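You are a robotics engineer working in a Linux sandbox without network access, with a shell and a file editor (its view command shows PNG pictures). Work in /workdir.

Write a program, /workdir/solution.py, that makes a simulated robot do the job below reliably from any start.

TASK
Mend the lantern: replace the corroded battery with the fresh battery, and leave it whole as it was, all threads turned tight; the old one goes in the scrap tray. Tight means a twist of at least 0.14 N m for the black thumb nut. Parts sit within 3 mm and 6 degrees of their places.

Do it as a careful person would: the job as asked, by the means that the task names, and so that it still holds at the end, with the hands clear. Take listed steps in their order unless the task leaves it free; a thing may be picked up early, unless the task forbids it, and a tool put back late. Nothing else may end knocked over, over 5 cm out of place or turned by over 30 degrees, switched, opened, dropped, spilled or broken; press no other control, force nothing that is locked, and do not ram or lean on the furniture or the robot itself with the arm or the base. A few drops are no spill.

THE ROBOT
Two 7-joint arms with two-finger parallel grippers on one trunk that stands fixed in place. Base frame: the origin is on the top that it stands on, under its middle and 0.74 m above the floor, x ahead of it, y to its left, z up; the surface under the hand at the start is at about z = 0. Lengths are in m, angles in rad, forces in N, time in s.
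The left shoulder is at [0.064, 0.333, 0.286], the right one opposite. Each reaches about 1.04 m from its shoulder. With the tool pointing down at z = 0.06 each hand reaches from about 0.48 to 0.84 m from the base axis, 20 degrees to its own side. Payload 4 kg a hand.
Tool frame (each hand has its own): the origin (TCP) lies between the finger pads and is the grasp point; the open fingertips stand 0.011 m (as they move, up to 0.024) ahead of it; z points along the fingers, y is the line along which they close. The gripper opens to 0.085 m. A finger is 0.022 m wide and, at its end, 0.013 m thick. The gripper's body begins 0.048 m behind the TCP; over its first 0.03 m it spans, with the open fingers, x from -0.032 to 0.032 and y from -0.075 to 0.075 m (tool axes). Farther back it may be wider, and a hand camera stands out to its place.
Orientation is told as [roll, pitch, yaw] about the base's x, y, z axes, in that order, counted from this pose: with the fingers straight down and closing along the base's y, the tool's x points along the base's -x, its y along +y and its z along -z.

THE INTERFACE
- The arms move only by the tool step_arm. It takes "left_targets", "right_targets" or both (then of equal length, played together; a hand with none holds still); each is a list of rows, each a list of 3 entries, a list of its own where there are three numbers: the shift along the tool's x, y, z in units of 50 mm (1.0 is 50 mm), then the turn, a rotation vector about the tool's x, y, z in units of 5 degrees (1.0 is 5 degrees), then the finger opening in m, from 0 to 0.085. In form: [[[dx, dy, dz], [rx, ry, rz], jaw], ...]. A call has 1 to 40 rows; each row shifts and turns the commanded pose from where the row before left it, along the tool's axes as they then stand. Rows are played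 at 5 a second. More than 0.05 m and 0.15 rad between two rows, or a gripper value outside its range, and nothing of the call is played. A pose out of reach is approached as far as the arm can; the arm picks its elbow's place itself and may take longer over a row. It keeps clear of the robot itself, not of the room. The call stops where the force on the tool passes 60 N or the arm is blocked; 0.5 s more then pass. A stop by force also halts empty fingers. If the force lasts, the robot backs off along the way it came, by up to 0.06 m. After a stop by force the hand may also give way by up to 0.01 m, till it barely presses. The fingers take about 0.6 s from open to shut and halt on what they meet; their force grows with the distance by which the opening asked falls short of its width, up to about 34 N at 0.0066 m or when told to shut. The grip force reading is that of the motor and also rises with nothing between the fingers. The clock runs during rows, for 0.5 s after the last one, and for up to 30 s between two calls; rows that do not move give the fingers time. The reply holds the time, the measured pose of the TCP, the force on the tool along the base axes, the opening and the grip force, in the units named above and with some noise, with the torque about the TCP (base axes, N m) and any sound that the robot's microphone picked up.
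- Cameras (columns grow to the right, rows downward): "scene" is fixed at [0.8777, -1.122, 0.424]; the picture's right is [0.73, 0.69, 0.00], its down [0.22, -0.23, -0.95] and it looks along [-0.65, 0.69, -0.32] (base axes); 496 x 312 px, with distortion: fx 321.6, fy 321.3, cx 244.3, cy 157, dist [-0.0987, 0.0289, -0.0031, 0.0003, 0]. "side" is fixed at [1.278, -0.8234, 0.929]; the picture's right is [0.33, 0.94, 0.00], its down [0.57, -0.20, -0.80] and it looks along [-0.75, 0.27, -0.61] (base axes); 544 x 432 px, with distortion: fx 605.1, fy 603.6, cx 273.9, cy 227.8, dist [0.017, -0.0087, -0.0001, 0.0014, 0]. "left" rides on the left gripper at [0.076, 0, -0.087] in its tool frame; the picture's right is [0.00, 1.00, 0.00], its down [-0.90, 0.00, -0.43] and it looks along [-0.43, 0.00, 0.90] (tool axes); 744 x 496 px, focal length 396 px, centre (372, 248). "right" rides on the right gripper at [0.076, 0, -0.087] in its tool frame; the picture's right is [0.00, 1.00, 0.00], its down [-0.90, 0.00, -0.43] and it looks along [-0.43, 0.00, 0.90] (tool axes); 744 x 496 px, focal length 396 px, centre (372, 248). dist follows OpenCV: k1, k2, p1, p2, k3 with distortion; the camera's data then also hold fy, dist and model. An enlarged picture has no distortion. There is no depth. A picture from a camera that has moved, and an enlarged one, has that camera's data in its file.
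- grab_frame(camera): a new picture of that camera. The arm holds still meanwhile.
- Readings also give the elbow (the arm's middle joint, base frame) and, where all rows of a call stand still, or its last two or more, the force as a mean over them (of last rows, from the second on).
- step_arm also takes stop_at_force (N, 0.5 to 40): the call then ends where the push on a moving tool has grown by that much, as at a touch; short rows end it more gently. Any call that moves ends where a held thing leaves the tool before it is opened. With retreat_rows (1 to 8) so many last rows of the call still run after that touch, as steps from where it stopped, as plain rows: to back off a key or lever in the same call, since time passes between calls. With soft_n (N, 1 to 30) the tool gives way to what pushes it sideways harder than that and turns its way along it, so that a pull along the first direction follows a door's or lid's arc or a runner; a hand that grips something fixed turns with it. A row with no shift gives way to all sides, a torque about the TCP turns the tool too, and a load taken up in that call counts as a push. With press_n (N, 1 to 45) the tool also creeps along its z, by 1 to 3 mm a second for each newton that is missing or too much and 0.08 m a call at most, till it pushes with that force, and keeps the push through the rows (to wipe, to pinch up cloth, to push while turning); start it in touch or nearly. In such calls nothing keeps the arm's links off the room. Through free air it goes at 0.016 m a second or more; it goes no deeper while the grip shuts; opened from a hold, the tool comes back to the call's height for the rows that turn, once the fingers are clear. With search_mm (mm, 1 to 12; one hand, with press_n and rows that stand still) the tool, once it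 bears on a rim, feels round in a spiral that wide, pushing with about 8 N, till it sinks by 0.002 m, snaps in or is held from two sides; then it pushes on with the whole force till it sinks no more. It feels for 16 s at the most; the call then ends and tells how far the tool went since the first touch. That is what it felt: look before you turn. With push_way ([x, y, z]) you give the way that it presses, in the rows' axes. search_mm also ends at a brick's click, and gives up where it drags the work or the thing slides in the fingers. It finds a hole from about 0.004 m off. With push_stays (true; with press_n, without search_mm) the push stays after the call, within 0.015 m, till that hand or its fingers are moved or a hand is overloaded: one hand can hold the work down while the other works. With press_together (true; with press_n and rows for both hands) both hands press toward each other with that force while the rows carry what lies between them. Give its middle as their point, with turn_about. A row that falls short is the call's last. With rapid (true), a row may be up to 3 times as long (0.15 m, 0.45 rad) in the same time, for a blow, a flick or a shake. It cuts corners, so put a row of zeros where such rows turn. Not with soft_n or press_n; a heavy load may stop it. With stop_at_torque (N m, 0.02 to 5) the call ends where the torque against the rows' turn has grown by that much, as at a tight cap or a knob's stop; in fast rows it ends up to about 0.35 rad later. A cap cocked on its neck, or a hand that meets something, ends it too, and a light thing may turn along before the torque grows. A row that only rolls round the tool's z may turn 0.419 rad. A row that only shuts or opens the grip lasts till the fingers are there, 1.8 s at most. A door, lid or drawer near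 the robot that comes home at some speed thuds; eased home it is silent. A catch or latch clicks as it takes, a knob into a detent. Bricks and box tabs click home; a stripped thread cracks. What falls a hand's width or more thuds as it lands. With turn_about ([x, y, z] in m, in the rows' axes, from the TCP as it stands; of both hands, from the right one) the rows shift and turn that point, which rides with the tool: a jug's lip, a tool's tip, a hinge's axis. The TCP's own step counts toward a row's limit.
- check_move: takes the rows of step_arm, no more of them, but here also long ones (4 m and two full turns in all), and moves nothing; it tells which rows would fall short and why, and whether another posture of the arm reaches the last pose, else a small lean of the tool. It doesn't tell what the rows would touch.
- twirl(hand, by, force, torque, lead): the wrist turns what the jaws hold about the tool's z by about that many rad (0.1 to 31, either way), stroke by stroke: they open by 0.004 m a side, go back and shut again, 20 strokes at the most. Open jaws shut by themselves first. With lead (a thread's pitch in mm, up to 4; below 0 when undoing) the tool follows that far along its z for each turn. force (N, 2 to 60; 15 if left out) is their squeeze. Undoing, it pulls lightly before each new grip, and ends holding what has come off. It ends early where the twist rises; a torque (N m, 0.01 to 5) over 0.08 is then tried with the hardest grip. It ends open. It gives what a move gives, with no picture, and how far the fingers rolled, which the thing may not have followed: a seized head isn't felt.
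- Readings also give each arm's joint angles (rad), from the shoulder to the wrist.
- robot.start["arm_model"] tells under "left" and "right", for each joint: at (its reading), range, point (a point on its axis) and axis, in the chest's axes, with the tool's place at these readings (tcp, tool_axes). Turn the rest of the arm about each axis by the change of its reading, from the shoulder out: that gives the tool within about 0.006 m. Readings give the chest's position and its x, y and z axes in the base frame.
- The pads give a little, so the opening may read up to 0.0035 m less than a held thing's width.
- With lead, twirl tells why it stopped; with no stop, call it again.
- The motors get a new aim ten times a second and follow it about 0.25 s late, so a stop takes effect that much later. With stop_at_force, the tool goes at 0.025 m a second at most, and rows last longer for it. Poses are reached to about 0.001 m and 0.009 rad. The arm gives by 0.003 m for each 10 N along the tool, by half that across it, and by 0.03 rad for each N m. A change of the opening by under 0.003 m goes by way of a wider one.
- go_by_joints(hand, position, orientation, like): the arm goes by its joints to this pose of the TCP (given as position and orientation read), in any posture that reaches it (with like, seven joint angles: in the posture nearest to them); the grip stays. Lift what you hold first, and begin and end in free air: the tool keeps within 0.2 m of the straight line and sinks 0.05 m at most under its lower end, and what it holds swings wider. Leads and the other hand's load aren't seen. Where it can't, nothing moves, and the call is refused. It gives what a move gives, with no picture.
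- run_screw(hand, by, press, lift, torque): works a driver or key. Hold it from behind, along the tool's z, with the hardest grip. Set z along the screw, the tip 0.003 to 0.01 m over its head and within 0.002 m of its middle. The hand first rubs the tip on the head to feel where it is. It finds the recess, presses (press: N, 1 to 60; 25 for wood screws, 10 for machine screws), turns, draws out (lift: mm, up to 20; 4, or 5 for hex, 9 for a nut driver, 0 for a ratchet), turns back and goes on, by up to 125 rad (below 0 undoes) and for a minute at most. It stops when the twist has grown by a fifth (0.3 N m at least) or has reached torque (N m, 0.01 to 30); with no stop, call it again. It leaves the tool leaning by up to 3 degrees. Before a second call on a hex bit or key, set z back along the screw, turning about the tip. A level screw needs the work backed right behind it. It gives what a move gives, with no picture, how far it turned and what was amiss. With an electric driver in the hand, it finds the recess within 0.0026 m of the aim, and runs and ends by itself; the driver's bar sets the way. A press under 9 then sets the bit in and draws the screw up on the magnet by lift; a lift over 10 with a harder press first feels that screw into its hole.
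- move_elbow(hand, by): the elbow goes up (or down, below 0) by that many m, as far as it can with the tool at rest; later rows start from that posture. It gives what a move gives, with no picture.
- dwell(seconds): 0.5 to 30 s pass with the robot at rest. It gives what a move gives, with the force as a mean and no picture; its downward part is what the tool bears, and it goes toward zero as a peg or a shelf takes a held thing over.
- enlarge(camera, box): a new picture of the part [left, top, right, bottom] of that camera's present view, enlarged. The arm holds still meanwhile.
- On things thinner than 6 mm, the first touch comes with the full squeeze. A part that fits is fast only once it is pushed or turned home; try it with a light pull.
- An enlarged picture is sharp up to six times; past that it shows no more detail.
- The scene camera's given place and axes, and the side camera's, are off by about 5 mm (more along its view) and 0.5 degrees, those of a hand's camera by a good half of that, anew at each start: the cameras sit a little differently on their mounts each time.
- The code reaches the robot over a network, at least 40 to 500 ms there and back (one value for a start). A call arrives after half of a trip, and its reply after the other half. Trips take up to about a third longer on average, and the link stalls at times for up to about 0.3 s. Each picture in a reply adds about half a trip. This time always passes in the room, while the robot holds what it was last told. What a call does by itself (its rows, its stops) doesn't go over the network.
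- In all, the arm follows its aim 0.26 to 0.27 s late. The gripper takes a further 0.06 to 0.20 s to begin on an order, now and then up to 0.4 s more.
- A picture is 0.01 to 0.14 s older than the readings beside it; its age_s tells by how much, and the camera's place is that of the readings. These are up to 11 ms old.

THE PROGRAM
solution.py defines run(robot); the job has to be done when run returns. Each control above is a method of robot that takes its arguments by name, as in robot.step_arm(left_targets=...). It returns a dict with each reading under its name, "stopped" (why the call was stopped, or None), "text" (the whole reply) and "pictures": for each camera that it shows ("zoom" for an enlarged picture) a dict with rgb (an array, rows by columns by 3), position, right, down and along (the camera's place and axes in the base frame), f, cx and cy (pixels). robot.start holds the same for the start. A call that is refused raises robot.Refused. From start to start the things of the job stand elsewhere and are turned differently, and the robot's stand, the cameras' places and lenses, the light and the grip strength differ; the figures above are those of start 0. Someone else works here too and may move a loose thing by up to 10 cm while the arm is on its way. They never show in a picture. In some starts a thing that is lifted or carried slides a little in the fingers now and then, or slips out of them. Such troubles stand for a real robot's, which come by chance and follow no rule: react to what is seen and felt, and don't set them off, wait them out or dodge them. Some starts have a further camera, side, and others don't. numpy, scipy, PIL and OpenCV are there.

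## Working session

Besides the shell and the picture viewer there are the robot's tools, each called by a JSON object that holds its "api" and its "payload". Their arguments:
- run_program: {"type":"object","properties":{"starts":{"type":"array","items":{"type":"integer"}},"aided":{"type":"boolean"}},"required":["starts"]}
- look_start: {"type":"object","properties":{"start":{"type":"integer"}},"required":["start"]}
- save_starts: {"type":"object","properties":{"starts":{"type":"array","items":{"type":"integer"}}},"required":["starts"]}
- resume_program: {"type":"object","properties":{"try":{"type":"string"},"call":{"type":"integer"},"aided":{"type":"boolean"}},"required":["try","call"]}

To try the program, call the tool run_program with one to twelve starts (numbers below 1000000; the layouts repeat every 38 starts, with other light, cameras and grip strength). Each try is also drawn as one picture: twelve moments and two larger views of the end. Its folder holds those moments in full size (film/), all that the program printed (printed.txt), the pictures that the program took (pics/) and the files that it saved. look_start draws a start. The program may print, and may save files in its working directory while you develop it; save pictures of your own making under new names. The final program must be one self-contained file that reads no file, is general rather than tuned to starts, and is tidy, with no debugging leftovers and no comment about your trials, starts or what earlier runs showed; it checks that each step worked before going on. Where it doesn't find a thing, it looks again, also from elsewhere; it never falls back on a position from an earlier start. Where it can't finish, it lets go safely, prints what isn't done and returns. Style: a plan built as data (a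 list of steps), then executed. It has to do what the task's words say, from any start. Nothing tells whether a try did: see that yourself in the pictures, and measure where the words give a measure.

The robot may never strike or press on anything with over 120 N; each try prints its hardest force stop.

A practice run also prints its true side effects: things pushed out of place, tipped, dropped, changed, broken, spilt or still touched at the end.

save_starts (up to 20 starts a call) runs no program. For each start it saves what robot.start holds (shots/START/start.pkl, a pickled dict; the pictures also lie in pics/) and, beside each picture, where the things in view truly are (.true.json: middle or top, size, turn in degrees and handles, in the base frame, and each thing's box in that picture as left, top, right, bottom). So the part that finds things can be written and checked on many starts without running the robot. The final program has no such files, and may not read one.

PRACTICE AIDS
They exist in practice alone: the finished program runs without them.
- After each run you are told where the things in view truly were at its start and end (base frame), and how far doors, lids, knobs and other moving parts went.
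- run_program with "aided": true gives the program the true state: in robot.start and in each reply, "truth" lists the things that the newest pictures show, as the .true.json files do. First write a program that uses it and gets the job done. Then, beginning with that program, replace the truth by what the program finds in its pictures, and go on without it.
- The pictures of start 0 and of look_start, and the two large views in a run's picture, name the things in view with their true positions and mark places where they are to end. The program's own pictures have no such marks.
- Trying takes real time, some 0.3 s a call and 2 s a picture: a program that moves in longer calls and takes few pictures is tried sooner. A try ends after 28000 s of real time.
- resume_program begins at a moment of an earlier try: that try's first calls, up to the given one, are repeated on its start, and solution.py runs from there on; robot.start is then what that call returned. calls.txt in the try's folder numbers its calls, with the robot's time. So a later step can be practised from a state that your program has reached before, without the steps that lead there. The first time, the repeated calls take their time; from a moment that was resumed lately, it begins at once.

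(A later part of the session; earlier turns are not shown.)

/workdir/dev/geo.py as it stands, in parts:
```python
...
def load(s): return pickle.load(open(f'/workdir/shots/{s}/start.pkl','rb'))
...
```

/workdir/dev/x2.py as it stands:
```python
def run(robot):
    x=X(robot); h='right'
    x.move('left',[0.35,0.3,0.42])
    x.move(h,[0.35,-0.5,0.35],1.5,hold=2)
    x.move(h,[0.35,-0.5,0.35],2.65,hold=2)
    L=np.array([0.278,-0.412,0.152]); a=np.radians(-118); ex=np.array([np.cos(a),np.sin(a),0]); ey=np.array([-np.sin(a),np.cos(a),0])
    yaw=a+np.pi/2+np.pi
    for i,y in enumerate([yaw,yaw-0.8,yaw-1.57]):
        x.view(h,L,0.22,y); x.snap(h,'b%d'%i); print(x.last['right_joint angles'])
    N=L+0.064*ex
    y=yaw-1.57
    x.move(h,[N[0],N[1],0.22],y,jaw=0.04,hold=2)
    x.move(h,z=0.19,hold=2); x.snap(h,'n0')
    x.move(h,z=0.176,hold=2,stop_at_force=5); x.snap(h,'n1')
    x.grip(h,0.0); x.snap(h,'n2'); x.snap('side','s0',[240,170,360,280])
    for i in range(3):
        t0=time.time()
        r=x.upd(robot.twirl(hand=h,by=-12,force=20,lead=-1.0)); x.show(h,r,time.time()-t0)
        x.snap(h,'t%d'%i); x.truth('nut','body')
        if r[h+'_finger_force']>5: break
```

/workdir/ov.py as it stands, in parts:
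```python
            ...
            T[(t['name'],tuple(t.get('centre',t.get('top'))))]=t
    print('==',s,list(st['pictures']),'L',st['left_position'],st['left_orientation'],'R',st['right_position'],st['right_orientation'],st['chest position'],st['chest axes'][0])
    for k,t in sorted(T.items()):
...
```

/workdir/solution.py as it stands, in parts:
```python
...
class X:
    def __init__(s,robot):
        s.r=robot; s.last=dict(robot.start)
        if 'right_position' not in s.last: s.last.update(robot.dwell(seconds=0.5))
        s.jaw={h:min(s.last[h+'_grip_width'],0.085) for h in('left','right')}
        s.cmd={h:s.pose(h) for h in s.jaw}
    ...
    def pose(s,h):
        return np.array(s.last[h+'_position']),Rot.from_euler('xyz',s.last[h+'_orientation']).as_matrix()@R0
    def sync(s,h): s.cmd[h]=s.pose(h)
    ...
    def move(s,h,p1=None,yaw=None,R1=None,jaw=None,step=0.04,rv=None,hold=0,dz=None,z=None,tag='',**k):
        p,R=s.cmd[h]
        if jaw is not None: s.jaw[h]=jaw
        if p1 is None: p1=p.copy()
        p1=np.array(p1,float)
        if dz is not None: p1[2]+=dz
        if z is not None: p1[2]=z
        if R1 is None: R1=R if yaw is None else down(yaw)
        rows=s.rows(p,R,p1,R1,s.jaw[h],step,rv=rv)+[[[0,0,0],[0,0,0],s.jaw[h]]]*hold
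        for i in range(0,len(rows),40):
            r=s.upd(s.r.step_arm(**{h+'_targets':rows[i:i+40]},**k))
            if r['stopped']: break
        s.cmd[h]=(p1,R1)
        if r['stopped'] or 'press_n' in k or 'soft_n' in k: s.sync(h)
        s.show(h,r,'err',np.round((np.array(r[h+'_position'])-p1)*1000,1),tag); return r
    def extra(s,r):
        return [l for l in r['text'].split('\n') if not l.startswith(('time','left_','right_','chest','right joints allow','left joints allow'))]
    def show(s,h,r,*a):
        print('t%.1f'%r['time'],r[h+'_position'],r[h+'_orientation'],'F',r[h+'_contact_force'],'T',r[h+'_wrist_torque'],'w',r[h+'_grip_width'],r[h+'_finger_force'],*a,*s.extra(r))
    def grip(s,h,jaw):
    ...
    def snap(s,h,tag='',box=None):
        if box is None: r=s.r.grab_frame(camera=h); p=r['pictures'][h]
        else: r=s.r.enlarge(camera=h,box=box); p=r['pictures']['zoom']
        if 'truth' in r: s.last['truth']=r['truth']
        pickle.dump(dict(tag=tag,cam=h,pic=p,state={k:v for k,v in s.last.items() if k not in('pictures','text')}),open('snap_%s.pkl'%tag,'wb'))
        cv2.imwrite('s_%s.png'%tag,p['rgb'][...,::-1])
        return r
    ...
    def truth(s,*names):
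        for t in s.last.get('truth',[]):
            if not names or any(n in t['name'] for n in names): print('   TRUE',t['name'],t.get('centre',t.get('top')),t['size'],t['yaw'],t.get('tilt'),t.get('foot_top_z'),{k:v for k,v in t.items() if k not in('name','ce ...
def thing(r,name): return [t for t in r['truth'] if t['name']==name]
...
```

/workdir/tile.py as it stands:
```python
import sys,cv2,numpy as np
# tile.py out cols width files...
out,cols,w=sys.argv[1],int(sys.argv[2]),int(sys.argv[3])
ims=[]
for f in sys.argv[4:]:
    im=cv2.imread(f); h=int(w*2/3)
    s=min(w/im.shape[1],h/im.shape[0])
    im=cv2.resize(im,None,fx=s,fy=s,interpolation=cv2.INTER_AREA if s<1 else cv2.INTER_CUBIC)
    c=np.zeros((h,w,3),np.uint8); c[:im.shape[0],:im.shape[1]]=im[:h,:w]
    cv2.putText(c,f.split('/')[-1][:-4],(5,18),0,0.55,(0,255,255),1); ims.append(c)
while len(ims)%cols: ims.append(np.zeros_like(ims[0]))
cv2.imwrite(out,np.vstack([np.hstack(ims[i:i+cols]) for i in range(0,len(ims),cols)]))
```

```bash
cd /workdir; cat > dev/xlib.py <<'E'
import numpy as np, cv2, time, pickle, json
from scipy.spatial.transform import Rotation as Rot
R0=np.diag([-1.,1,-1])
def Rz(a): return Rot.from_euler('z',a).as_matrix()
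def down(yaw): return Rz(yaw)@R0
def rotm(v): return Rot.from_rotvec(v).as_matrix()
class Kin:
    def __init__(s,m,chest):
        s.q0=np.array(m['at']); s.pt=np.array(m['point'])+chest; s.ax=np.array(m['axis']); s.ax/=np.linalg.norm(s.ax,axis=1)[:,None]
        s.tcp=np.array(m['tcp'])+chest; s.R=np.array(m['tool_axes']).T; s.lim=np.array(m['range'])
    def fk(s,q):
        R=np.eye(3);t=np.zeros(3);P=[];A=[]
        for i in range(7):
            P.append(R@s.pt[i]+t);A.append(R@s.ax[i])
            Ri=rotm(s.ax[i]*(q[i]-s.q0[i])); t=t+R@(s.pt[i]-Ri@s.pt[i]); R=R@Ri
        return R@s.tcp+t,R@s.R,np.array(P),np.array(A)
    def ik(s,p,R,q):
        q=np.array(q,float)
        for it in range(60):
            pp,RR,P,A=s.fk(q)
            e=np.r_[p-pp,Rot.from_matrix(R@RR.T).as_rotvec()]
            if np.abs(e).max()<1e-5: break
            J=np.vstack([np.cross(A,pp-P).T,A.T]); J[:,2]=0
            d=J.T@np.linalg.solve(J@J.T+1e-6*np.eye(6),e); q+=d*min(1,0.4/np.abs(d).max())
        return q
class Rec:
    def __init__(s,r): s._r=r; s.start=r.start; s.Refused=r.Refused
    def __getattr__(s,n):
        def f(**k):
            t0=time.time(); r=getattr(s._r,n)(**k)
            open('log.jsonl','a').write(json.dumps(dict(call=n,args=k,real=time.time()-t0,reply={a:b for a,b in r.items() if a!='pictures'}),default=lambda o:np.asarray(o).tolist())+'\n')
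            return r
        return f
def still(jaw,n=1): return [[[0,0,0],[0,0,0],jaw]]*n
def up(d,jaw): return [[[0,0,-d/0.05],[0,0,0],jaw]]
def roll(a,dz,jaw):
    n=int(np.ceil(abs(a)/0.41))
    return [[[0,0,-dz/n/0.05],[0,0,-np.degrees(a/n)/5],jaw]]*n
class X:
    def __init__(s,robot,model=None):
        s.r=Rec(robot); s.last=dict(robot.start)
        if 'right_position' not in s.last: s.last.update(robot.dwell(seconds=0.5))
        s.jaw={h:min(s.last[h+'_grip_width'],0.085) for h in('left','right')}
        s.cmd={h:s.pose(h) for h in s.jaw}
        m=robot.start.get('arm_model') or pickle.load(open('/workdir/shots/0/start.pkl','rb'))['arm_model']
        s.kin={h:Kin(m[h],np.array(s.last['chest position'])) for h in s.jaw}
    def upd(s,r):
        s.last.update({k:v for k,v in r.items()}); return r
    def pose(s,h):
        return np.array(s.last[h+'_position']),Rot.from_euler('xyz',s.last[h+'_orientation']).as_matrix()@R0
    def q(s,h): return np.array(s.last[h+'_joint angles'])
    def sync(s,h): s.cmd[h]=s.pose(h)
    def rows(s,p,R,p1,R1,jaw,step=0.04,ang=0.14,rv=None):
        if rv is None: rv=Rot.from_matrix(R.T@R1).as_rotvec()
        n=max(1,int(np.ceil(np.linalg.norm(p1-p)/step)),int(np.ceil(np.linalg.norm(rv)/ang)))
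        out=[];d=(p1-p)/n;dR=Rot.from_rotvec(rv/n).as_matrix()
        for i in range(n):
            out.append([(R.T@d/0.05).tolist(),(np.degrees(rv/n)/5).tolist(),float(jaw)]);R=R@dR
        return out
    def play(s,h,rows,tag='',**k):
        for i in range(0,len(rows),40):
            r=s.upd(s.r.step_arm(**{h+'_targets':rows[i:i+40]},**k))
            if r['stopped']: break
        p,R=s.cmd[h]; p=p.copy()
        for d,w,j in rows:
            p+=R@np.array(d)*0.05; R=R@Rot.from_rotvec(np.radians(np.array(w)*5.)).as_matrix()
        s.cmd[h]=(p,R); s.jaw[h]=rows[-1][2]
        if r['stopped'] or 'press_n' in k or 'soft_n' in k or 'out of reach' in r['text']: s.sync(h)
        s.show(h,r,'e',np.round((np.array(r[h+'_position'])-p)*1000,1),tag); return r
    def move(s,h,p1=None,yaw=None,R1=None,jaw=None,step=0.04,rv=None,hold=0,dz=None,z=None,tag='',**k):
        p,R=s.cmd[h]
        if jaw is not None: s.jaw[h]=jaw
        if p1 is None: p1=p.copy()
        p1=np.array(p1,float)
        if dz is not None: p1[2]+=dz
        if z is not None: p1[2]=z
        if R1 is None: R1=R if yaw is None else down(yaw)
        return s.play(h,s.rows(p,R,p1,R1,s.jaw[h],step,rv=rv)+still(s.jaw[h],hold),tag,**k)
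    def fine(s,h,p1,R1,tol=0.0005,n=4):
        p1=np.array(p1,float)
        for i in range(n):
            p,R=s.pose(h); e=p1-p; w=Rot.from_matrix(R1@R.T).as_rotvec()
            if np.linalg.norm(e)<tol and np.linalg.norm(w)<0.006: break
            s.move(h,s.cmd[h][0]+e,R1=rotm(w)@s.cmd[h][1],hold=1,tag='fine from %s'%np.round(e*1000,1))
    def jgo(s,h,p,yaw):
        p=np.array(p,float); sg=1 if h=='right' else -1
        d=p[:2]-[0.06,-0.33*sg]; az=np.arctan2(d[1],d[0])
        q7=(yaw-az)%(2*np.pi)-np.pi
        q=s.kin[h].ik(p,down(yaw),[sg*az,0.2,0,1.7,0,1.24,sg*q7])
        r=s.upd(s.r.go_by_joints(hand=h,position=p.tolist(),orientation=[0,0,float((yaw+np.pi)%(2*np.pi)-np.pi)],like=q.tolist()))
        s.cmd[h]=(p,down(yaw)); s.show(h,r,'e',np.round((np.array(r[h+'_position'])-p)*1000,1),'jgo',np.round(q,2)); return r
    def extra(s,r):
        return [l for l in r['text'].split('\n') if not l.startswith(('time','left_','right_','chest','right joints allow','left joints allow'))]
    def show(s,h,r,*a):
        f=lambda v,n:' '.join('%.*f'%(n,x) for x in v)
        print('t%.0f'%r['time'],'p',f(r[h+'_position'],4),'o',f(r[h+'_orientation'],3),'F',f(r[h+'_contact_force'],1),'T',f(r[h+'_wrist_torque'],2),'w',r[h+'_grip_width'],r[h+'_finger_force'],'q',f(r[h+'_joint angles'],1),*a,*s.extra(r))
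    def grip(s,h,jaw): return s.play(h,still(jaw,2),'grip')
    def snap(s,h,tag='',box=None):
        if box is None: r=s.r.grab_frame(camera=h); p=r['pictures'][h]
        else: r=s.r.enlarge(camera=h,box=box); p=r['pictures']['zoom']
        if 'truth' in r: s.last['truth']=r['truth']
        pickle.dump(dict(tag=tag,cam=h,pic=p,state={k:v for k,v in s.last.items() if k not in('pictures','text')}),open('snap_%s.pkl'%tag,'wb'))
        cv2.imwrite('s_%s.png'%tag,p['rgb'][...,::-1])
        return r
    def vpos(s,target,dist,yaw):
        R=down(yaw); cam=np.array(target)-dist*R@np.array([-0.431,0,0.9025])
        return cam-R@np.array([0.076,0,-0.087])
    def view(s,h,target,dist,yaw): return s.move(h,s.vpos(target,dist,yaw),yaw,hold=1)
    def truth(s,*names):
        for t in s.last.get('truth',[]):
            if not names or any(n in t['name'] for n in names): print('   TRUE',t['name'],t.get('centre',t.get('top')),t['size'],t['yaw'],t.get('tilt'),t.get('foot_top_z'),{k:v for k,v in t.items() if k not in('name','centre','top','size','yaw','tilt','foot_top_z')} or '')
    def thing(s,name): return [t for t in s.last['truth'] if name in t['name']]
    def put(s,h,p,z,jaw,yaw=None,lift=0.05):
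        s.move(h,[p[0],p[1],s.cmd[h][0][2]],yaw)
        s.move(h,z=z+0.008)
        s.move(h,z=z-0.008,stop_at_force=3,step=0.002)
        s.grip(h,jaw); s.move(h,dz=lift)
E
cat > dev/x4.py <<'E'
def unscrew(x,h,N,tag,y0):
    x.jgo(h,[N[0],N[1],0.24],y0)
    x.move(h,z=0.177,jaw=0.036,hold=1); x.fine(h,[N[0],N[1],0.177],down(y0))
    A=4.4;G=0.018
    for i in range(16):
        r=x.play(h,still(G)+roll(A/2,0,G)+up(0.0008*A/6.283,G)+roll(A/2,0,G),'stroke %d'%i)
        if i>=6:
            r=x.play(h,up(0.002,G)+still(G,3),'pull')
            if r[h+'_contact_force'][2]>-2:
                r=x.play(h,up(0.002,G)+still(G,3),'pull more')
                if r[h+'_contact_force'][2]>-2: break
                x.play(h,up(-0.002,G))
            x.play(h,up(-0.002,G))
            x.snap('side',tag+'s%d'%i,[250,175,350,250]); x.truth('nut')
        x.play(h,still(0.032)+roll(-A,0,0.032))
    x.move(h,dz=0.02,hold=1); x.snap(h,tag+'off'); x.truth('nut','body')
    x.move(h,z=0.24)
def run(robot):
    x=X(robot); h='right'; T0=time.time()
    L=np.array([0.278,-0.412,0.152]); a=np.radians(-118); ex=np.array([np.cos(a),np.sin(a),0]); ey=np.array([-np.sin(a),np.cos(a),0])
    for k,s in enumerate((1,-1)):
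        N=L+s*0.064*ex; az=np.arctan2(N[1]+0.33,N[0]-0.06)
        unscrew(x,h,N,'n%d'%k,az+np.pi-2.2)
        P=[(0.29,-0.64),(0.24,-0.58)][k]
        x.jgo(h,[*P,0.24],2.5)
        x.put(h,P,0.02,0.04)
        x.snap(h,'n%dpark'%k); x.truth('nut')
        x.move(h,z=0.24)
    x.jgo(h,x.vpos(L,0.2,a+np.pi),a+np.pi); x.snap(h,'nonuts'); x.truth('body')
    x.snap(h,'nonutz',[310,40,434,123])
    x.snap('side','nonut_s',[250,175,350,250])
    print('end',time.time()-T0)
E
cat dev/xlib.py dev/x4.py > solution.py
```

```text
(no output)
```

{"api": "run_program", "payload": {"starts": [0], "aided": true}}

```text
start 0: the program ran to its end; ended at 263 s after 87 calls; force stops 1, the hardest at 67 N; side effects: none; picture: runs/008_start0/film.png
truly, at the start (base frame, m): red lantern body middle [0.278, -0.412, 0.08], turned -118.0 degrees; fresh battery middle [0.553, -0.535, 0.024], turned 24.0 degrees; white lamp deck middle [0.278, -0.412, 0.101], turned -118.0 degrees; clear lantern globe middle [0.278, -0.412, 0.107], turned -118.0 degrees; red lantern hood middle [0.278, -0.412, 0.159], turned -118.0 degrees; black thumb nut middle [0.308, -0.356, 0.161], turned -118.0 degrees; black thumb nut middle [0.248, -0.468, 0.161], turned -118.0 degrees; scrap top [0.467, -0.662, 0.004], turned -46.0 degrees; leaflet middle [0.443, -0.074, 0.133], turned -29.0 degrees; scrap tray middle [0.467, -0.662, 0.016], turned -46.0 degrees
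truly, at the end (base frame, m): red lantern body middle [0.262, -0.5, 0.08], turned -145.0 degrees; fresh battery middle [0.553, -0.535, 0.024], turned 24.0 degrees; white lamp deck middle [0.261, -0.499, 0.101], turned -145.0 degrees; clear lantern globe middle [0.261, -0.498, 0.107], turned -145.0 degrees; red lantern hood middle [0.262, -0.499, 0.159], turned -145.0 degrees; black thumb nut middle [0.219, -0.602, 0.009], turned -27.0 degrees; black thumb nut middle [0.29, -0.64, 0.009], turned -134.0 degrees; scrap top [0.467, -0.662, 0.004], turned -46.0 degrees; leaflet middle [0.443, -0.074, 0.133], turned -29.0 degrees; scrap tray middle [0.467, -0.662, 0.016], turned -46.0 degrees

   TRUE black thumb nut [0.308, -0.357, 0.189] [0.022, 0.022, 0.018] -11.0 1 [0.18, 0.198] 
   TRUE black thumb nut [0.29, -0.64, 0.009] [0.022, 0.022, 0.018] -134.0 0 [0.0, 0.018] 
t241 p 0.3082 -0.3565 0.2387 o 0.003 0.005 -1.049 F -0.3 0.4 -0.3 T -0.04 0.03 -0.02 w 0.0217 12.6 q -1.2 0.9 -2.0 2.1 0.8 1.5 1.0 e [-0.3 -0.2 -1.3] 
t247 p 0.2403 -0.5799 0.2398 o 0.000 -0.002 2.502 F -0.3 0.9 -0.1 T -0.03 0.01 0.01 w 0.0217 13.0 q -1.0 0.1 -0.0 2.0 0.0 1.1 0.3 e [ 0.3  0.1 -0.2] jgo [-0.95  0.08  0.    2.01  0.    1.05  0.31]
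t248 p 0.2404 -0.5798 0.2398 o 0.000 -0.002 2.502 F -0.3 -0.2 -0.2 T 0.02 0.01 -0.01 w 0.0217 12.7 q -1.0 0.1 -0.0 2.0 0.0 1.1 0.3 e [ 0.4  0.2 -0.2] 
t250 p 0.2417 -0.5869 0.1679 o -0.014 0.000 2.506 F -0.2 -0.3 5.0 T 0.10 -0.01 0.03 w 0.0217 13.0 q -1.0 0.2 -0.0 2.1 -0.0 0.8 0.3 e [  1.7  -6.9 139.9]  stops so far: 1, the hardest at 67 N stopped in row 5 (right hand): the force on the tool passed its limit at 67 N (the readings are from after the stop); the commanded pose is now the measured one
t251 p 0.2418 -0.5869 0.1688 o -0.012 0.002 2.505 F 0.6 0.6 3.5 T 0.02 -0.03 -0.01 w 0.0217 12.5 q -1.0 0.2 -0.0 2.1 -0.0 0.8 0.3 e [1.000e-01 0.000e+00 1.568e+02]  stops so far: 1, the hardest at 67 N stopped in row 3 (right hand): the force on the tool changed by as much as was asked; the commanded pose now lies on the row's line, as far along as the tool got
t252 p 0.2417 -0.5871 0.1691 o -0.012 0.002 2.505 F -0.4 -1.1 1.4 T 0.02 0.00 -0.01 w 0.0395 0.1 q -1.0 0.2 -0.0 2.1 -0.0 0.8 0.3 e [-0.1 -0.2  0.3] grip heard: thud stops so far: 1, the hardest at 67 N
t254 p 0.2428 -0.5879 0.2172 o -0.012 0.004 2.505 F 0.1 0.9 -0.5 T 0.01 0.00 0.02 w 0.0395 0.0 q -1.0 0.1 -0.0 2.0 -0.0 1.0 0.3 e [ 1.  -1.  -1.6]  stops so far: 1, the hardest at 67 N
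   TRUE black thumb nut [0.219, -0.602, 0.009] [0.022, 0.022, 0.018] -27.0 180 [0.0, 0.018] 
   TRUE black thumb nut [0.29, -0.64, 0.009] [0.022, 0.022, 0.018] -134.0 0 [0.0, 0.018] 
t255 p 0.2427 -0.5875 0.2387 o -0.012 0.004 2.505 F -0.1 -0.6 -0.1 T 0.00 0.02 -0.02 w 0.0395 0.0 q -1.0 0.1 -0.0 2.0 -0.0 1.1 0.3 e [ 0.9 -0.6 -1.3]  stops so far: 1, the hardest at 67 N
t262 p 0.2733 -0.4209 0.2456 o 0.002 0.003 1.082 F 0.6 0.5 -0.1 T 0.02 -0.02 -0.05 w 0.0395 0.2 q -0.5 -0.1 -0.0 2.2 -0.0 1.1 -1.6 e [0.1 0.1 0.1] jgo [-0.41 -0.11  0.    2.17  0.    1.08 -1.65] stops so far: 1, the hardest at 67 N
   TRUE red lantern body [0.262, -0.5, 0.08] [0.156, 0.1, 0.159] -145.0 0 [0.0, 0.159] 
end 308.88999938964844
```

```bash
cd /workdir; cut -c1-230 runs/008_start0/printed.txt | head -62; tail -1 runs/008_start0/calls.txt; cd runs/008_start0; python3 ../../tile.py ../../pics/t.png 3 620 s_n0off.png s_n0park.png s_n1park.png s_nonuts.png s_nonutz.png s_nonut_s.png
```

```text
t3 p 0.2478 -0.4678 0.2400 o 0.000 0.004 0.307 F 0.3 -0.3 -0.7 T 0.02 0.03 0.01 w 0.0853 0.1 q -0.6 -0.1 0.0 2.2 0.0 1.1 -2.2 e [-0.2  0.7  0. ] jgo [-0.64 -0.09  0.    2.18  0.    1.05 -2.19]
t5 p 0.2482 -0.4686 0.1789 o 0.002 0.004 0.307 F 0.2 -0.2 0.5 T -0.01 -0.03 0.00 w 0.0363 0.0 q -0.6 0.0 0.0 2.3 0.0 0.8 -2.2 e [ 0.2 -0.1  1.9] 
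t6 p 0.2481 -0.4686 0.1769 o -0.002 -0.009 0.307 F 0.0 0.9 0.6 T -0.02 -0.01 0.01 w 0.0363 0.0 q -0.6 0.0 0.0 2.3 -0.0 0.8 -2.2 e [ 0.4 -0.2  1.8] fine from [-0.2  0.1 -1.9]
t7 p 0.2475 -0.4680 0.1757 o 0.002 0.003 0.307 F -0.3 0.3 -0.4 T -0.01 -0.02 0.00 w 0.0363 0.1 q -0.6 0.0 0.0 2.3 0.0 0.8 -2.2 e [-0.1  0.3  0.5] fine from [-0.1  0.1  0.1]
t8 p 0.2482 -0.4689 0.1769 o 0.002 0.003 0.307 F -0.4 0.4 -0.1 T -0.02 -0.01 0.01 w 0.0363 0.1 q -0.6 0.0 0.0 2.3 0.0 0.8 -2.2 e [ 0.2 -0.1  0.4] fine from [ 0.5 -0.5  1.3]
t14 p 0.2485 -0.4691 0.1773 o 0.001 0.000 -1.574 F 0.4 -0.2 0.6 T -0.01 -0.02 0.00 w 0.0212 12.8 q -0.6 0.0 0.0 2.3 -0.0 0.8 2.2 e [ 0.5 -0.3  0.2] stroke 0
t20 p 0.2475 -0.4686 0.1774 o -0.002 0.004 0.302 F -0.7 0.8 -0.4 T 0.01 -0.01 -0.01 w 0.0317 0.0 q -0.5 0.0 0.1 2.3 0.0 0.8 -2.2 e [-0.5  0.2  0.3] 
t26 p 0.2479 -0.4683 0.1779 o 0.002 -0.004 -1.574 F -1.6 0.4 -0.7 T -0.01 0.04 0.01 w 0.0221 13.3 q -0.5 0.0 0.1 2.3 0.0 0.8 2.2 e [-0.1  0.5  0.3] stroke 1
t32 p 0.2483 -0.4685 0.1773 o -0.002 0.002 0.299 F -0.1 0.4 -0.8 T -0.01 0.00 -0.01 w 0.0323 0.1 q -0.4 0.0 0.2 2.3 -0.0 0.8 -2.2 e [ 0.3  0.3 -0.3] 
t38 p 0.2474 -0.4683 0.1779 o 0.004 -0.002 -1.574 F -0.5 0.0 0.4 T -0.02 -0.01 0.02 w 0.0216 12.3 q -0.5 0.0 0.2 2.3 -0.0 0.8 2.2 e [-0.6  0.5 -0.3] stroke 2
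t43 p 0.2483 -0.4689 0.1785 o -0.002 0.002 0.302 F 0.3 0.2 0.2 T 0.00 0.02 0.00 w 0.0316 0.0 q -0.4 0.0 0.2 2.3 -0.0 0.8 -2.2 e [ 0.3 -0.1  0.3] 
t49 p 0.2480 -0.4692 0.1791 o 0.002 0.000 -1.578 F 1.0 -1.8 0.5 T 0.03 0.04 -0.03 w 0.0215 12.6 q -0.4 0.0 0.2 2.3 -0.0 0.8 2.2 e [-0.  -0.4  0.4] stroke 3
t55 p 0.2481 -0.4685 0.1797 o -0.004 0.000 0.305 F 0.5 -0.5 -0.5 T -0.01 0.03 -0.04 w 0.0319 0.0 q -0.4 0.0 0.3 2.3 0.0 0.8 -2.2 e [0.1 0.3 1. ] 
t61 p 0.2483 -0.4697 0.1801 o 0.002 -0.002 -1.574 F 0.0 -0.1 0.0 T -0.02 0.00 -0.05 w 0.0221 13.1 q -0.4 0.0 0.3 2.3 -0.0 0.8 2.2 e [ 0.3 -0.9  0.8] stroke 4
t67 p 0.2477 -0.4689 0.1802 o -0.003 0.004 0.305 F 0.1 -0.2 0.3 T 0.03 -0.01 0.01 w 0.0323 0.0 q -0.4 0.0 0.3 2.3 0.0 0.8 -2.2 e [-0.3 -0.1  0.9] 
t73 p 0.2472 -0.4686 0.1809 o 0.000 -0.004 -1.576 F -1.8 0.9 0.5 T -0.01 0.00 0.03 w 0.0214 13.0 q -0.4 0.0 0.3 2.3 0.0 0.8 2.2 e [-0.8  0.2  1. ] stroke 5
t78 p 0.2481 -0.4690 0.1794 o -0.003 0.002 0.302 F -0.4 -0.1 -0.4 T 0.01 0.01 -0.02 w 0.0315 0.1 q -0.3 0.0 0.3 2.3 0.0 0.8 -2.2 e [ 0.1 -0.2 -0.5] 
t84 p 0.2474 -0.4686 0.1802 o 0.002 0.000 -1.580 F 0.2 0.0 -2.4 T 0.01 0.02 0.01 w 0.0221 13.3 q -0.4 0.0 0.3 2.3 -0.0 0.8 2.2 e [-0.6  0.2 -0.2] stroke 6
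t86 p 0.2469 -0.4684 0.1811 o -0.002 -0.004 -1.581 F -0.2 0.7 -5.4 T -0.05 0.09 0.01 w 0.0221 12.8 q -0.3 0.0 0.3 2.3 0.0 0.8 2.2 e [-1.1  0.4 -1.3] pull
t87 p 0.2475 -0.4693 0.1802 o 0.000 -0.002 -1.581 F -1.7 -1.8 -1.6 T 0.01 0.00 -0.01 w 0.0221 12.8 q -0.4 0.0 0.3 2.3 -0.0 0.8 2.2 e [-0.5 -0.5 -0.2] 
   TRUE black thumb nut [0.306, -0.355, 0.161] [0.022, 0.022, 0.018] -117.0 0 [0.152, 0.17] 
   TRUE black thumb nut [0.247, -0.469, 0.165] [0.022, 0.022, 0.018] -152.0 0 [0.156, 0.174] 
t93 p 0.2491 -0.4693 0.1814 o -0.006 0.000 0.305 F 0.1 0.2 0.3 T 0.04 0.04 -0.02 w 0.032 0.1 q -0.3 0.0 0.3 2.3 0.0 0.8 -2.2 e [ 1.1 -0.5  1. ] 
t99 p 0.2479 -0.4685 0.1814 o 0.000 -0.003 -1.576 F -0.2 -1.2 0.7 T 0.00 -0.05 0.02 w 0.0217 12.8 q -0.3 0.0 0.3 2.3 0.0 0.8 2.2 e [-0.1  0.3  0.4] stroke 7
t100 p 0.2478 -0.4685 0.1814 o 0.000 -0.004 -1.579 F -0.6 0.1 -3.5 T -0.02 -0.01 0.00 w 0.0217 13.3 q -0.3 0.0 0.3 2.3 0.0 0.8 2.2 e [-0.2  0.3 -1.6] pull
t101 p 0.2478 -0.4685 0.1814 o 0.000 -0.004 -1.579 F -0.5 -0.2 0.0 T -0.01 -0.02 0.00 w 0.0217 13.1 q -0.3 0.0 0.3 2.3 0.0 0.8 2.2 e [-0.2  0.3  0.4] 
   TRUE black thumb nut [0.307, -0.354, 0.161] [0.022, 0.022, 0.018] -117.0 0 [0.152, 0.17] 
   TRUE black thumb nut [0.248, -0.468, 0.166] [0.022, 0.022, 0.018] 100.0 0 [0.157, 0.175] 
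t107 p 0.2481 -0.4700 0.1809 o -0.007 0.003 0.306 F 0.0 0.8 -0.5 T -0.04 -0.02 0.00 w 0.0313 0.0 q -0.3 0.0 0.3 2.3 0.0 0.8 -2.2 e [ 0.1 -1.2 -0.1] 
t113 p 0.2483 -0.4675 0.1819 o -0.004 -0.005 -1.580 F -0.1 -0.6 -0.6 T 0.00 -0.02 0.00 w 0.0216 13.0 q -0.3 0.0 0.3 2.3 0.0 0.8 2.2 e [0.3 1.3 0.4] stroke 8
t114 p 0.2483 -0.4674 0.1831 o -0.002 -0.005 -1.580 F 1.1 -0.1 -0.1 T -0.02 0.01 0.02 w 0.0216 13.1 q -0.3 -0.0 0.3 2.3 0.0 0.8 2.2 e [ 0.3  1.4 -0.4] pull
t116 p 0.2490 -0.4679 0.1854 o -0.002 -0.005 -1.580 F -0.8 0.1 -0.2 T 0.02 0.02 0.00 w 0.0216 13.2 q -0.3 -0.0 0.3 2.3 0.0 0.8 2.2 e [ 1.   0.9 -0.1] pull more
t117 p 0.2489 -0.4681 0.2057 o -0.002 -0.005 -1.580 F 0.0 0.5 -0.5 T 0.04 0.03 0.02 w 0.0216 13.1 q -0.3 -0.0 0.3 2.3 0.0 0.9 2.2 e [0.9 0.7 0.2] 
   TRUE red lantern body [0.277, -0.411, 0.08] [0.156, 0.1, 0.159] -117.0 0 [0.0, 0.159] 
   TRUE black thumb nut [0.306, -0.354, 0.161] [0.022, 0.022, 0.018] -117.0 0 [0.152, 0.17] 
   TRUE black thumb nut [0.249, -0.469, 0.191] [0.022, 0.022, 0.018] -8.0 0 [0.181, 0.2] 
t118 p 0.2494 -0.4677 0.2400 o -0.002 -0.005 -1.578 F -0.1 -0.3 -0.3 T 0.01 -0.01 -0.01 w 0.0216 13.5 q -0.3 -0.1 0.3 2.2 0.0 1.1 2.1 e [1.4 1.1 0. ] 
t125 p 0.2900 -0.6401 0.2399 o 0.002 -0.002 2.498 F -0.3 0.2 -0.2 T 0.02 0.02 0.05 w 0.0216 13.3 q -0.9 0.3 0.0 1.8 -0.0 1.1 0.3 e [ 0.  -0.1 -0.1] jgo [-0.94  0.26  0.    1.79  0.    1.1   0.29]
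t126 p 0.2900 -0.6400 0.2401 o 0.002 -0.002 2.498 F 0.3 -1.5 0.1 T 0.01 0.00 -0.01 w 0.0216 13.1 q -0.9 0.3 0.0 1.8 -0.0 1.1 0.3 e [0.  0.  0.1] 
t128 p 0.2916 -0.6414 0.0299 o 0.002 -0.002 2.498 F 0.8 0.7 0.2 T -0.02 -0.01 0.01 w 0.0216 13.3 q -0.9 0.6 0.0 2.1 -0.0 0.5 0.3 e [ 1.6 -1.4  1.9] 
t129 p 0.2902 -0.6403 0.0241 o 0.002 -0.002 2.498 F -0.7 0.4 1.3 T 0.00 0.05 -0.01 w 0.0216 12.9 q -0.9 0.7 0.0 2.1 -0.0 0.4 0.3 e [ 0.2 -0.3 12.1]  stopped in row 4 (right hand): the force on the tool changed by as much as was as
t131 p 0.2904 -0.6404 0.0241 o 0.002 -0.002 2.498 F -0.3 -0.3 0.1 T 0.02 -0.03 0.01 w 0.0399 0.1 q -0.9 0.7 0.0 2.1 -0.0 0.4 0.3 e [ 0.2 -0.1  0. ] grip
t132 p 0.2895 -0.6395 0.0759 o 0.002 -0.002 2.498 F -0.1 0.3 0.5 T 0.01 -0.02 0.01 w 0.0399 0.0 q -0.9 0.5 0.0 2.0 -0.0 0.6 0.3 e [-0.7  0.8  1.8] 
   TRUE black thumb nut [0.306, -0.354, 0.161] [0.022, 0.022, 0.018] -117.0 0 [0.152, 0.17] 
   TRUE black thumb nut [0.29, -0.64, 0.009] [0.022, 0.022, 0.018] -134.0 0 [0.0, 0.018] 
t134 p 0.2875 -0.6389 0.2412 o 0.002 0.000 2.498 F -0.1 0.1 0.3 T 0.00 -0.04 0.00 w 0.0399 0.1 q -0.9 0.2 0.1 1.8 -0.0 1.1 0.3 e [-2.7  1.4  1.2] 
t142 p 0.3079 -0.3554 0.2403 o -0.002 0.000 0.839 F 0.3 0.5 -0.6 T 0.00 0.01 -0.01 w 0.0399 0.0 q -0.3 -0.1 -0.2 2.1 -0.0 1.1 -2.2 e [-0.1  0.1  0.3] jgo [-0.11 -0.06  0.    2.15  0.    1.05 -2.19]
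t144 p 0.3090 -0.3546 0.1760 o 0.000 0.002 0.841 F -0.3 1.0 0.1 T -0.01 -0.06 0.05 w 0.0359 0.0 q -0.3 0.1 -0.2 2.3 0.0 0.8 -2.2 e [ 1.   0.9 -1. ] 
t145 p 0.3082 -0.3551 0.1775 o -0.002 0.000 0.840 F 0.0 0.0 0.1 T 0.00 0.00 0.05 w 0.0359 0.1 q -0.3 0.1 -0.2 2.3 0.0 0.8 -2.2 e [ 1.1  1.3 -0.5] fine from [-1.  -0.9  1. ]
t146 p 0.3073 -0.3558 0.1772 o -0.002 0.000 0.840 F 0.3 -0.4 -0.7 T -0.02 -0.01 0.00 w 0.0359 0.0 q -0.3 0.1 -0.2 2.3 0.0 0.8 -2.2 e [ 0.4  1.  -0.3] fine from [-0.2 -0.4 -0.5]
t147 p 0.3073 -0.3557 0.1771 o -0.002 0.000 0.840 F 0.1 -0.5 -0.2 T -0.01 -0.01 0.02 w 0.0359 0.1 q -0.3 0.1 -0.2 2.3 0.0 0.8 -2.2 e [-0.4  0.8 -0.2] fine from [ 0.7  0.3 -0.2]
t148 p 0.3083 -0.3567 0.1771 o 0.007 0.000 0.831 F -0.4 0.2 -0.3 T 0.01 -0.01 0.01 w 0.0359 0.0 q -0.3 0.1 -0.2 2.3 0.0 0.8 -2.2 e [-0.1 -0.4 -0.1] fine from [ 0.7  0.2 -0.1]
t153 p 0.3083 -0.3561 0.1779 o -0.002 0.005 -1.044 F -0.8 -1.0 0.5 T -0.10 -0.12 0.00 w 0.0212 12.8 q -1.2 0.8 -1.8 2.3 0.8 1.3 1.1 e [-0.1  0.2  0.1] stroke 0
t158 p 0.3082 -0.3569 0.1778 o 0.002 -0.005 0.834 F 0.3 -0.4 -1.0 T -0.02 -0.01 -0.03 w 0.0314 0.0 q -0.3 0.1 -0.2 2.3 0.0 0.8 -2.2 e [-0.2 -0.6  0. ] 
t162 p 0.3080 -0.3564 0.1788 o 0.000 0.005 -1.044 F -1.6 -0.1 1.1 T -0.07 0.03 0.04 w 0.022 13.4 q -1.2 0.9 -1.8 2.3 0.9 1.3 1.0 e [-0.4 -0.1  0.5] stroke 1
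t167 p 0.3077 -0.3561 0.1785 o 0.009 -0.007 0.831 F -0.4 -0.1 0.3 T 0.02 0.03 -0.05 w 0.032 0.0 q -0.3 0.1 -0.2 2.3 0.0 0.8 -2.2 e [-0.7  0.2  0.2] 
t172 p 0.3085 -0.3556 0.1794 o 0.000 0.003 -1.044 F -0.9 -1.1 2.2 T 0.04 0.07 -0.02 w 0.022 12.1 q -1.2 0.9 -1.8 2.3 0.9 1.3 1.0 e [0.1 0.7 0.5] stroke 2
t176 p 0.3081 -0.3558 0.1793 o 0.002 -0.004 0.832 F -0.3 0.0 -0.2 T -0.01 0.03 -0.02 w 0.0313 0.0 q -0.4 0.1 -0.3 2.3 0.0 0.8 -2.2 e [-0.3  0.5  0.4] 
t181 p 0.3081 -0.3561 0.1799 o 0.000 0.005 -1.040 F -2.6 -1.8 3.4 T 0.04 0.05 -0.05 w 0.0214 13.1 q -1.2 0.9 -1.9 2.3 0.9 1.4 1.0 e [-0.3  0.2  0.5] stroke 3
t187 p 0.3086 -0.3571 0.1801 o 0.009 -0.005 0.834 F 0.2 -0.7 0.1 T 0.01 0.01 0.03 w 0.0316 0.1 q -0.3 0.1 -0.2 2.3 0.0 0.8 -2.2 e [ 0.2 -0.8  0.7] 
t191 p 0.3085 -0.3570 0.1804 o 0.000 0.007 -1.040 F -1.5 -0.6 1.8 T -0.03 -0.01 0.03 w 0.0219 13.0 q -1.2 0.8 -1.8 2.2 0.8 1.3 1.1 e [ 0.1 -0.7  0.4] stroke 4
t196 p 0.3083 -0.3559 0.1803 o 0.002 -0.005 0.834 F -0.1 0.7 0.0 T -0.01 -0.04 0.01 w 0.0319 0.0 q -0.2 0.1 -0.1 2.3 0.0 0.8 -2.2 e [-0.1  0.4  0.3] 
87 262.5 s enlarge
```

View /workdir/pics/t.png

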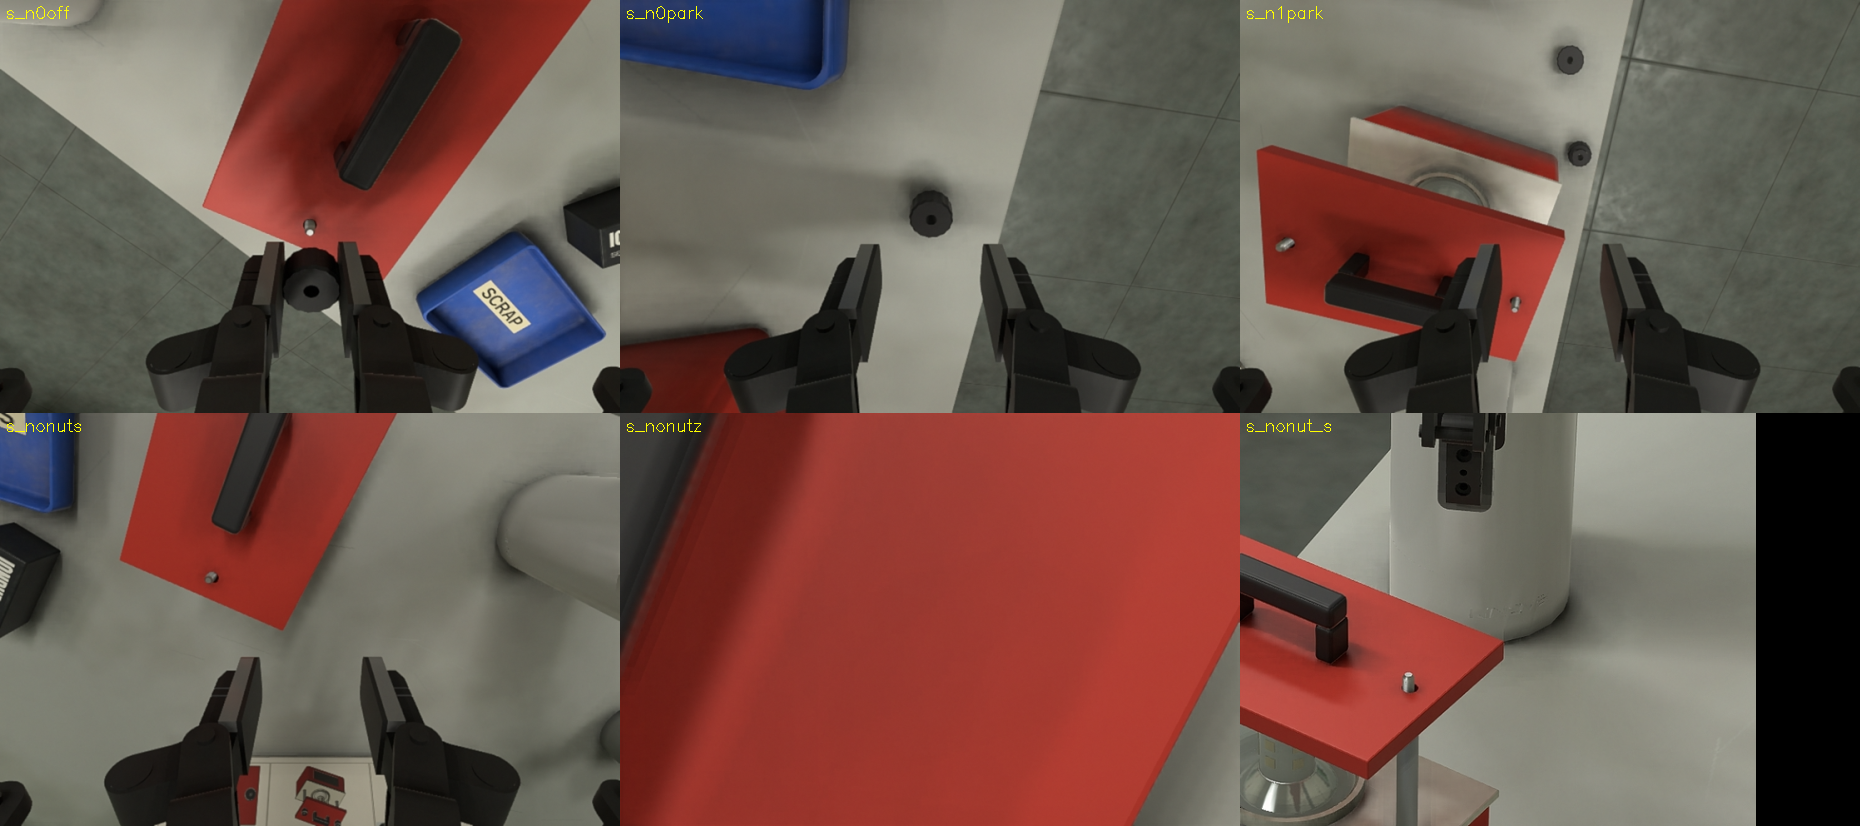

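```bash
cd /workdir; cat > dev/a1.py <<'E'
import sys; sys.path.insert(0,'/workdir/dev')
from xlib import *
np.set_printoptions(precision=3,suppress=True,linewidth=200)
st=pickle.load(open('/workdir/shots/0/start.pkl','rb'))
K=Kin(st['arm_model']['right'],np.array([0,0,0.2858]))
log=[json.loads(l) for l in open('/workdir/runs/008_start0/log.jsonl')]
q=np.array(st['right_joint angles']); t=0
def sim(q,rows,W=np.ones(7)):
    p,R,_,_=K.fk(q); q=q.copy()
    for d,w,j in rows:
        for k in range(2):
            p=p+R@np.array(d)*0.025; R=R@rotm(np.radians(np.array(w)*2.5))
            for it in range(6):
                pp,RR,P,A=K.fk(q); e=np.r_[p-pp,Rot.from_matrix(R@RR.T).as_rotvec()]
                J=np.vstack([np.cross(A,pp-P).T,A.T]); q+=W*(J.T@np.linalg.solve((J*W)@J.T+1e-6*np.eye(6),e))
    return q
for i,l in enumerate(log):
    r=l['reply']
    if 'right_joint angles' not in r: continue
    q1=np.array(r['right_joint angles'])
    if l['call']=='go_by_joints':
        zs=[K.fk(q+(q1-q)*s)[0] for s in np.linspace(0,1,11)]
        print(i,'JGO dt %.1f'%(r['time']-t),'dq',np.abs(q1-q).max(),'z',np.array(zs)[:,2],'fk err',(K.fk(q1)[0]-r['right_position'])*1000)
    elif np.abs(q1-q).max()>0.1 and not r['stopped'] and (i<12 or 28<i<48):
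        print(i,'dt %.1f'%(r['time']-t),len(l['args']['right_targets']),'from',q,'to',q1,'minnorm err',sim(q,l['args']['right_targets'])-q1)
    q=q1;t=r['time']
E
python3 dev/a1.py; ls runs/008_start0/film
```

```text
0 JGO dt 3.0 dq 0.859 z [0.358 0.347 0.336 0.325 0.314 0.302 0.29  0.278 0.266 0.253 0.24 ] fk err [ 0.426 -0.092 -0.155]
1 dt 1.9 3 from [-0.609 -0.094  0.024  2.182  0.005  1.056 -2.204] to [-0.607  0.019  0.031  2.318  0.002  0.806 -2.197] minnorm err [-0.004  0.003 -0.005  0.007  0.    -0.009 -0.002]
5 dt 5.8 14 from [-0.607  0.024  0.031  2.323  0.002  0.799 -2.196] to [-0.641  0.021  0.002  2.323 -0.002  0.796  2.211] minnorm err [-0.065  0.005 -0.073 -0.004  0.008  0.005 -0.012]
6 dt 5.9 12 from [-0.641  0.021  0.002  2.323 -0.002  0.796  2.211] to [-0.508  0.016  0.131  2.33   0.002  0.796 -2.201] minnorm err [-0.052  0.003 -0.046 -0.005 -0.006  0.     0.015]
7 dt 5.9 14 from [-0.508  0.016  0.131  2.33   0.002  0.796 -2.201] to [-0.532  0.012  0.106  2.33   0.     0.794  2.204] minnorm err [-0.042  0.004 -0.042 -0.003  0.003  0.004 -0.008]
8 dt 5.6 12 from [-0.532  0.012  0.106  2.33   0.     0.794  2.204] to [-0.435  0.016  0.206  2.33  -0.002  0.796 -2.201] minnorm err [-0.05  -0.005 -0.052  0.001  0.001 -0.002  0.006]
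9 dt 6.1 14 from [-0.435  0.016  0.206  2.33  -0.002  0.796 -2.201] to [-0.463  0.009  0.182  2.332 -0.003  0.796  2.213] minnorm err [-0.038  0.007 -0.044 -0.005  0.002  0.002 -0.017]
10 dt 5.6 12 from [-0.463  0.009  0.182  2.332 -0.003  0.796  2.213] to [-0.393  0.01   0.25   2.328 -0.002  0.801 -2.196] minnorm err [-0.034 -0.002 -0.031  0.005 -0.001 -0.005  0.01 ]
11 dt 5.9 14 from [-0.393  0.01   0.25   2.328 -0.002  0.801 -2.196] to [-0.431  0.01   0.216  2.327 -0.003  0.805  2.213] minnorm err [-0.003 -0.    -0.008 -0.001  0.002 -0.002 -0.011]
32 dt 1.3 1 from [-0.325 -0.049  0.295  2.271  0.024  0.916  2.166] to [-0.314 -0.106  0.283  2.19   0.04   1.052  2.138] minnorm err [-0.004 -0.002 -0.    -0.     0.     0.002  0.002]
33 JGO dt 6.2 dq 1.8399999999999999 z [0.24  0.242 0.245 0.246 0.247 0.247 0.247 0.246 0.244 0.242 0.239] fk err [-0.286 -0.199 -0.493]
35 dt 1.9 6 from [-0.911  0.255  0.031  1.789 -0.007  1.098  0.298] to [-0.913  0.642  0.03   2.051 -0.037  0.45   0.325] minnorm err [-0.009  0.002 -0.01   0.008  0.012 -0.011 -0.01 ]
38 dt 1.1 2 from [-0.915  0.654  0.028  2.058 -0.037  0.431  0.326] to [-0.908  0.532  0.037  2.032 -0.03   0.579  0.321] minnorm err [-0.001  0.005 -0.002 -0.005 -0.    -0.    -0.001]
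40 dt 2.3 5 from [-0.908  0.532  0.037  2.032 -0.03   0.579  0.321] to [-0.892  0.248  0.059  1.796 -0.014  1.1    0.311] minnorm err [-0.005  0.003 -0.011 -0.006  0.003  0.002 -0.007]
41 JGO dt 8.1 dq 2.4939999999999998 z [0.241 0.243 0.244 0.245 0.245 0.245 0.245 0.245 0.243 0.242 0.24 ] fk err [-0.178 -0.203 -0.267]
42 dt 1.4 3 from [-0.267 -0.052 -0.152  2.143 -0.007  1.051 -2.183] to [-0.253  0.068 -0.159  2.281  0.016  0.794 -2.218] minnorm err [-0.006 -0.005 -0.001  0.     0.     0.005  0.004]
47 dt 5.0 14 from [-0.262  0.066 -0.152  2.276  0.007  0.806 -2.204] to [-1.19   0.841 -1.813  2.253  0.848  1.285  1.052] minnorm err [ 0.641 -0.761  1.357  0.014 -0.806 -0.476  1.103]
75 JGO dt 6.4 dq 1.9829999999999999 z [0.239 0.218 0.203 0.193 0.186 0.183 0.184 0.189 0.199 0.216 0.239] fk err [-0.705 -0.031 -0.461]
83 JGO dt 6.6 dq 1.988 z [0.239 0.24  0.242 0.243 0.244 0.245 0.245 0.246 0.246 0.246 0.246] fk err [0.019 0.046 0.28 ]
00_0s.png
01_20s.png
02_38s.png
03_55s.png
04_73s.png
05_93s.png
06_107s.png
07_132s.png
08_162s.png
09_191s.png
10_231s.png
11_263s.png
```

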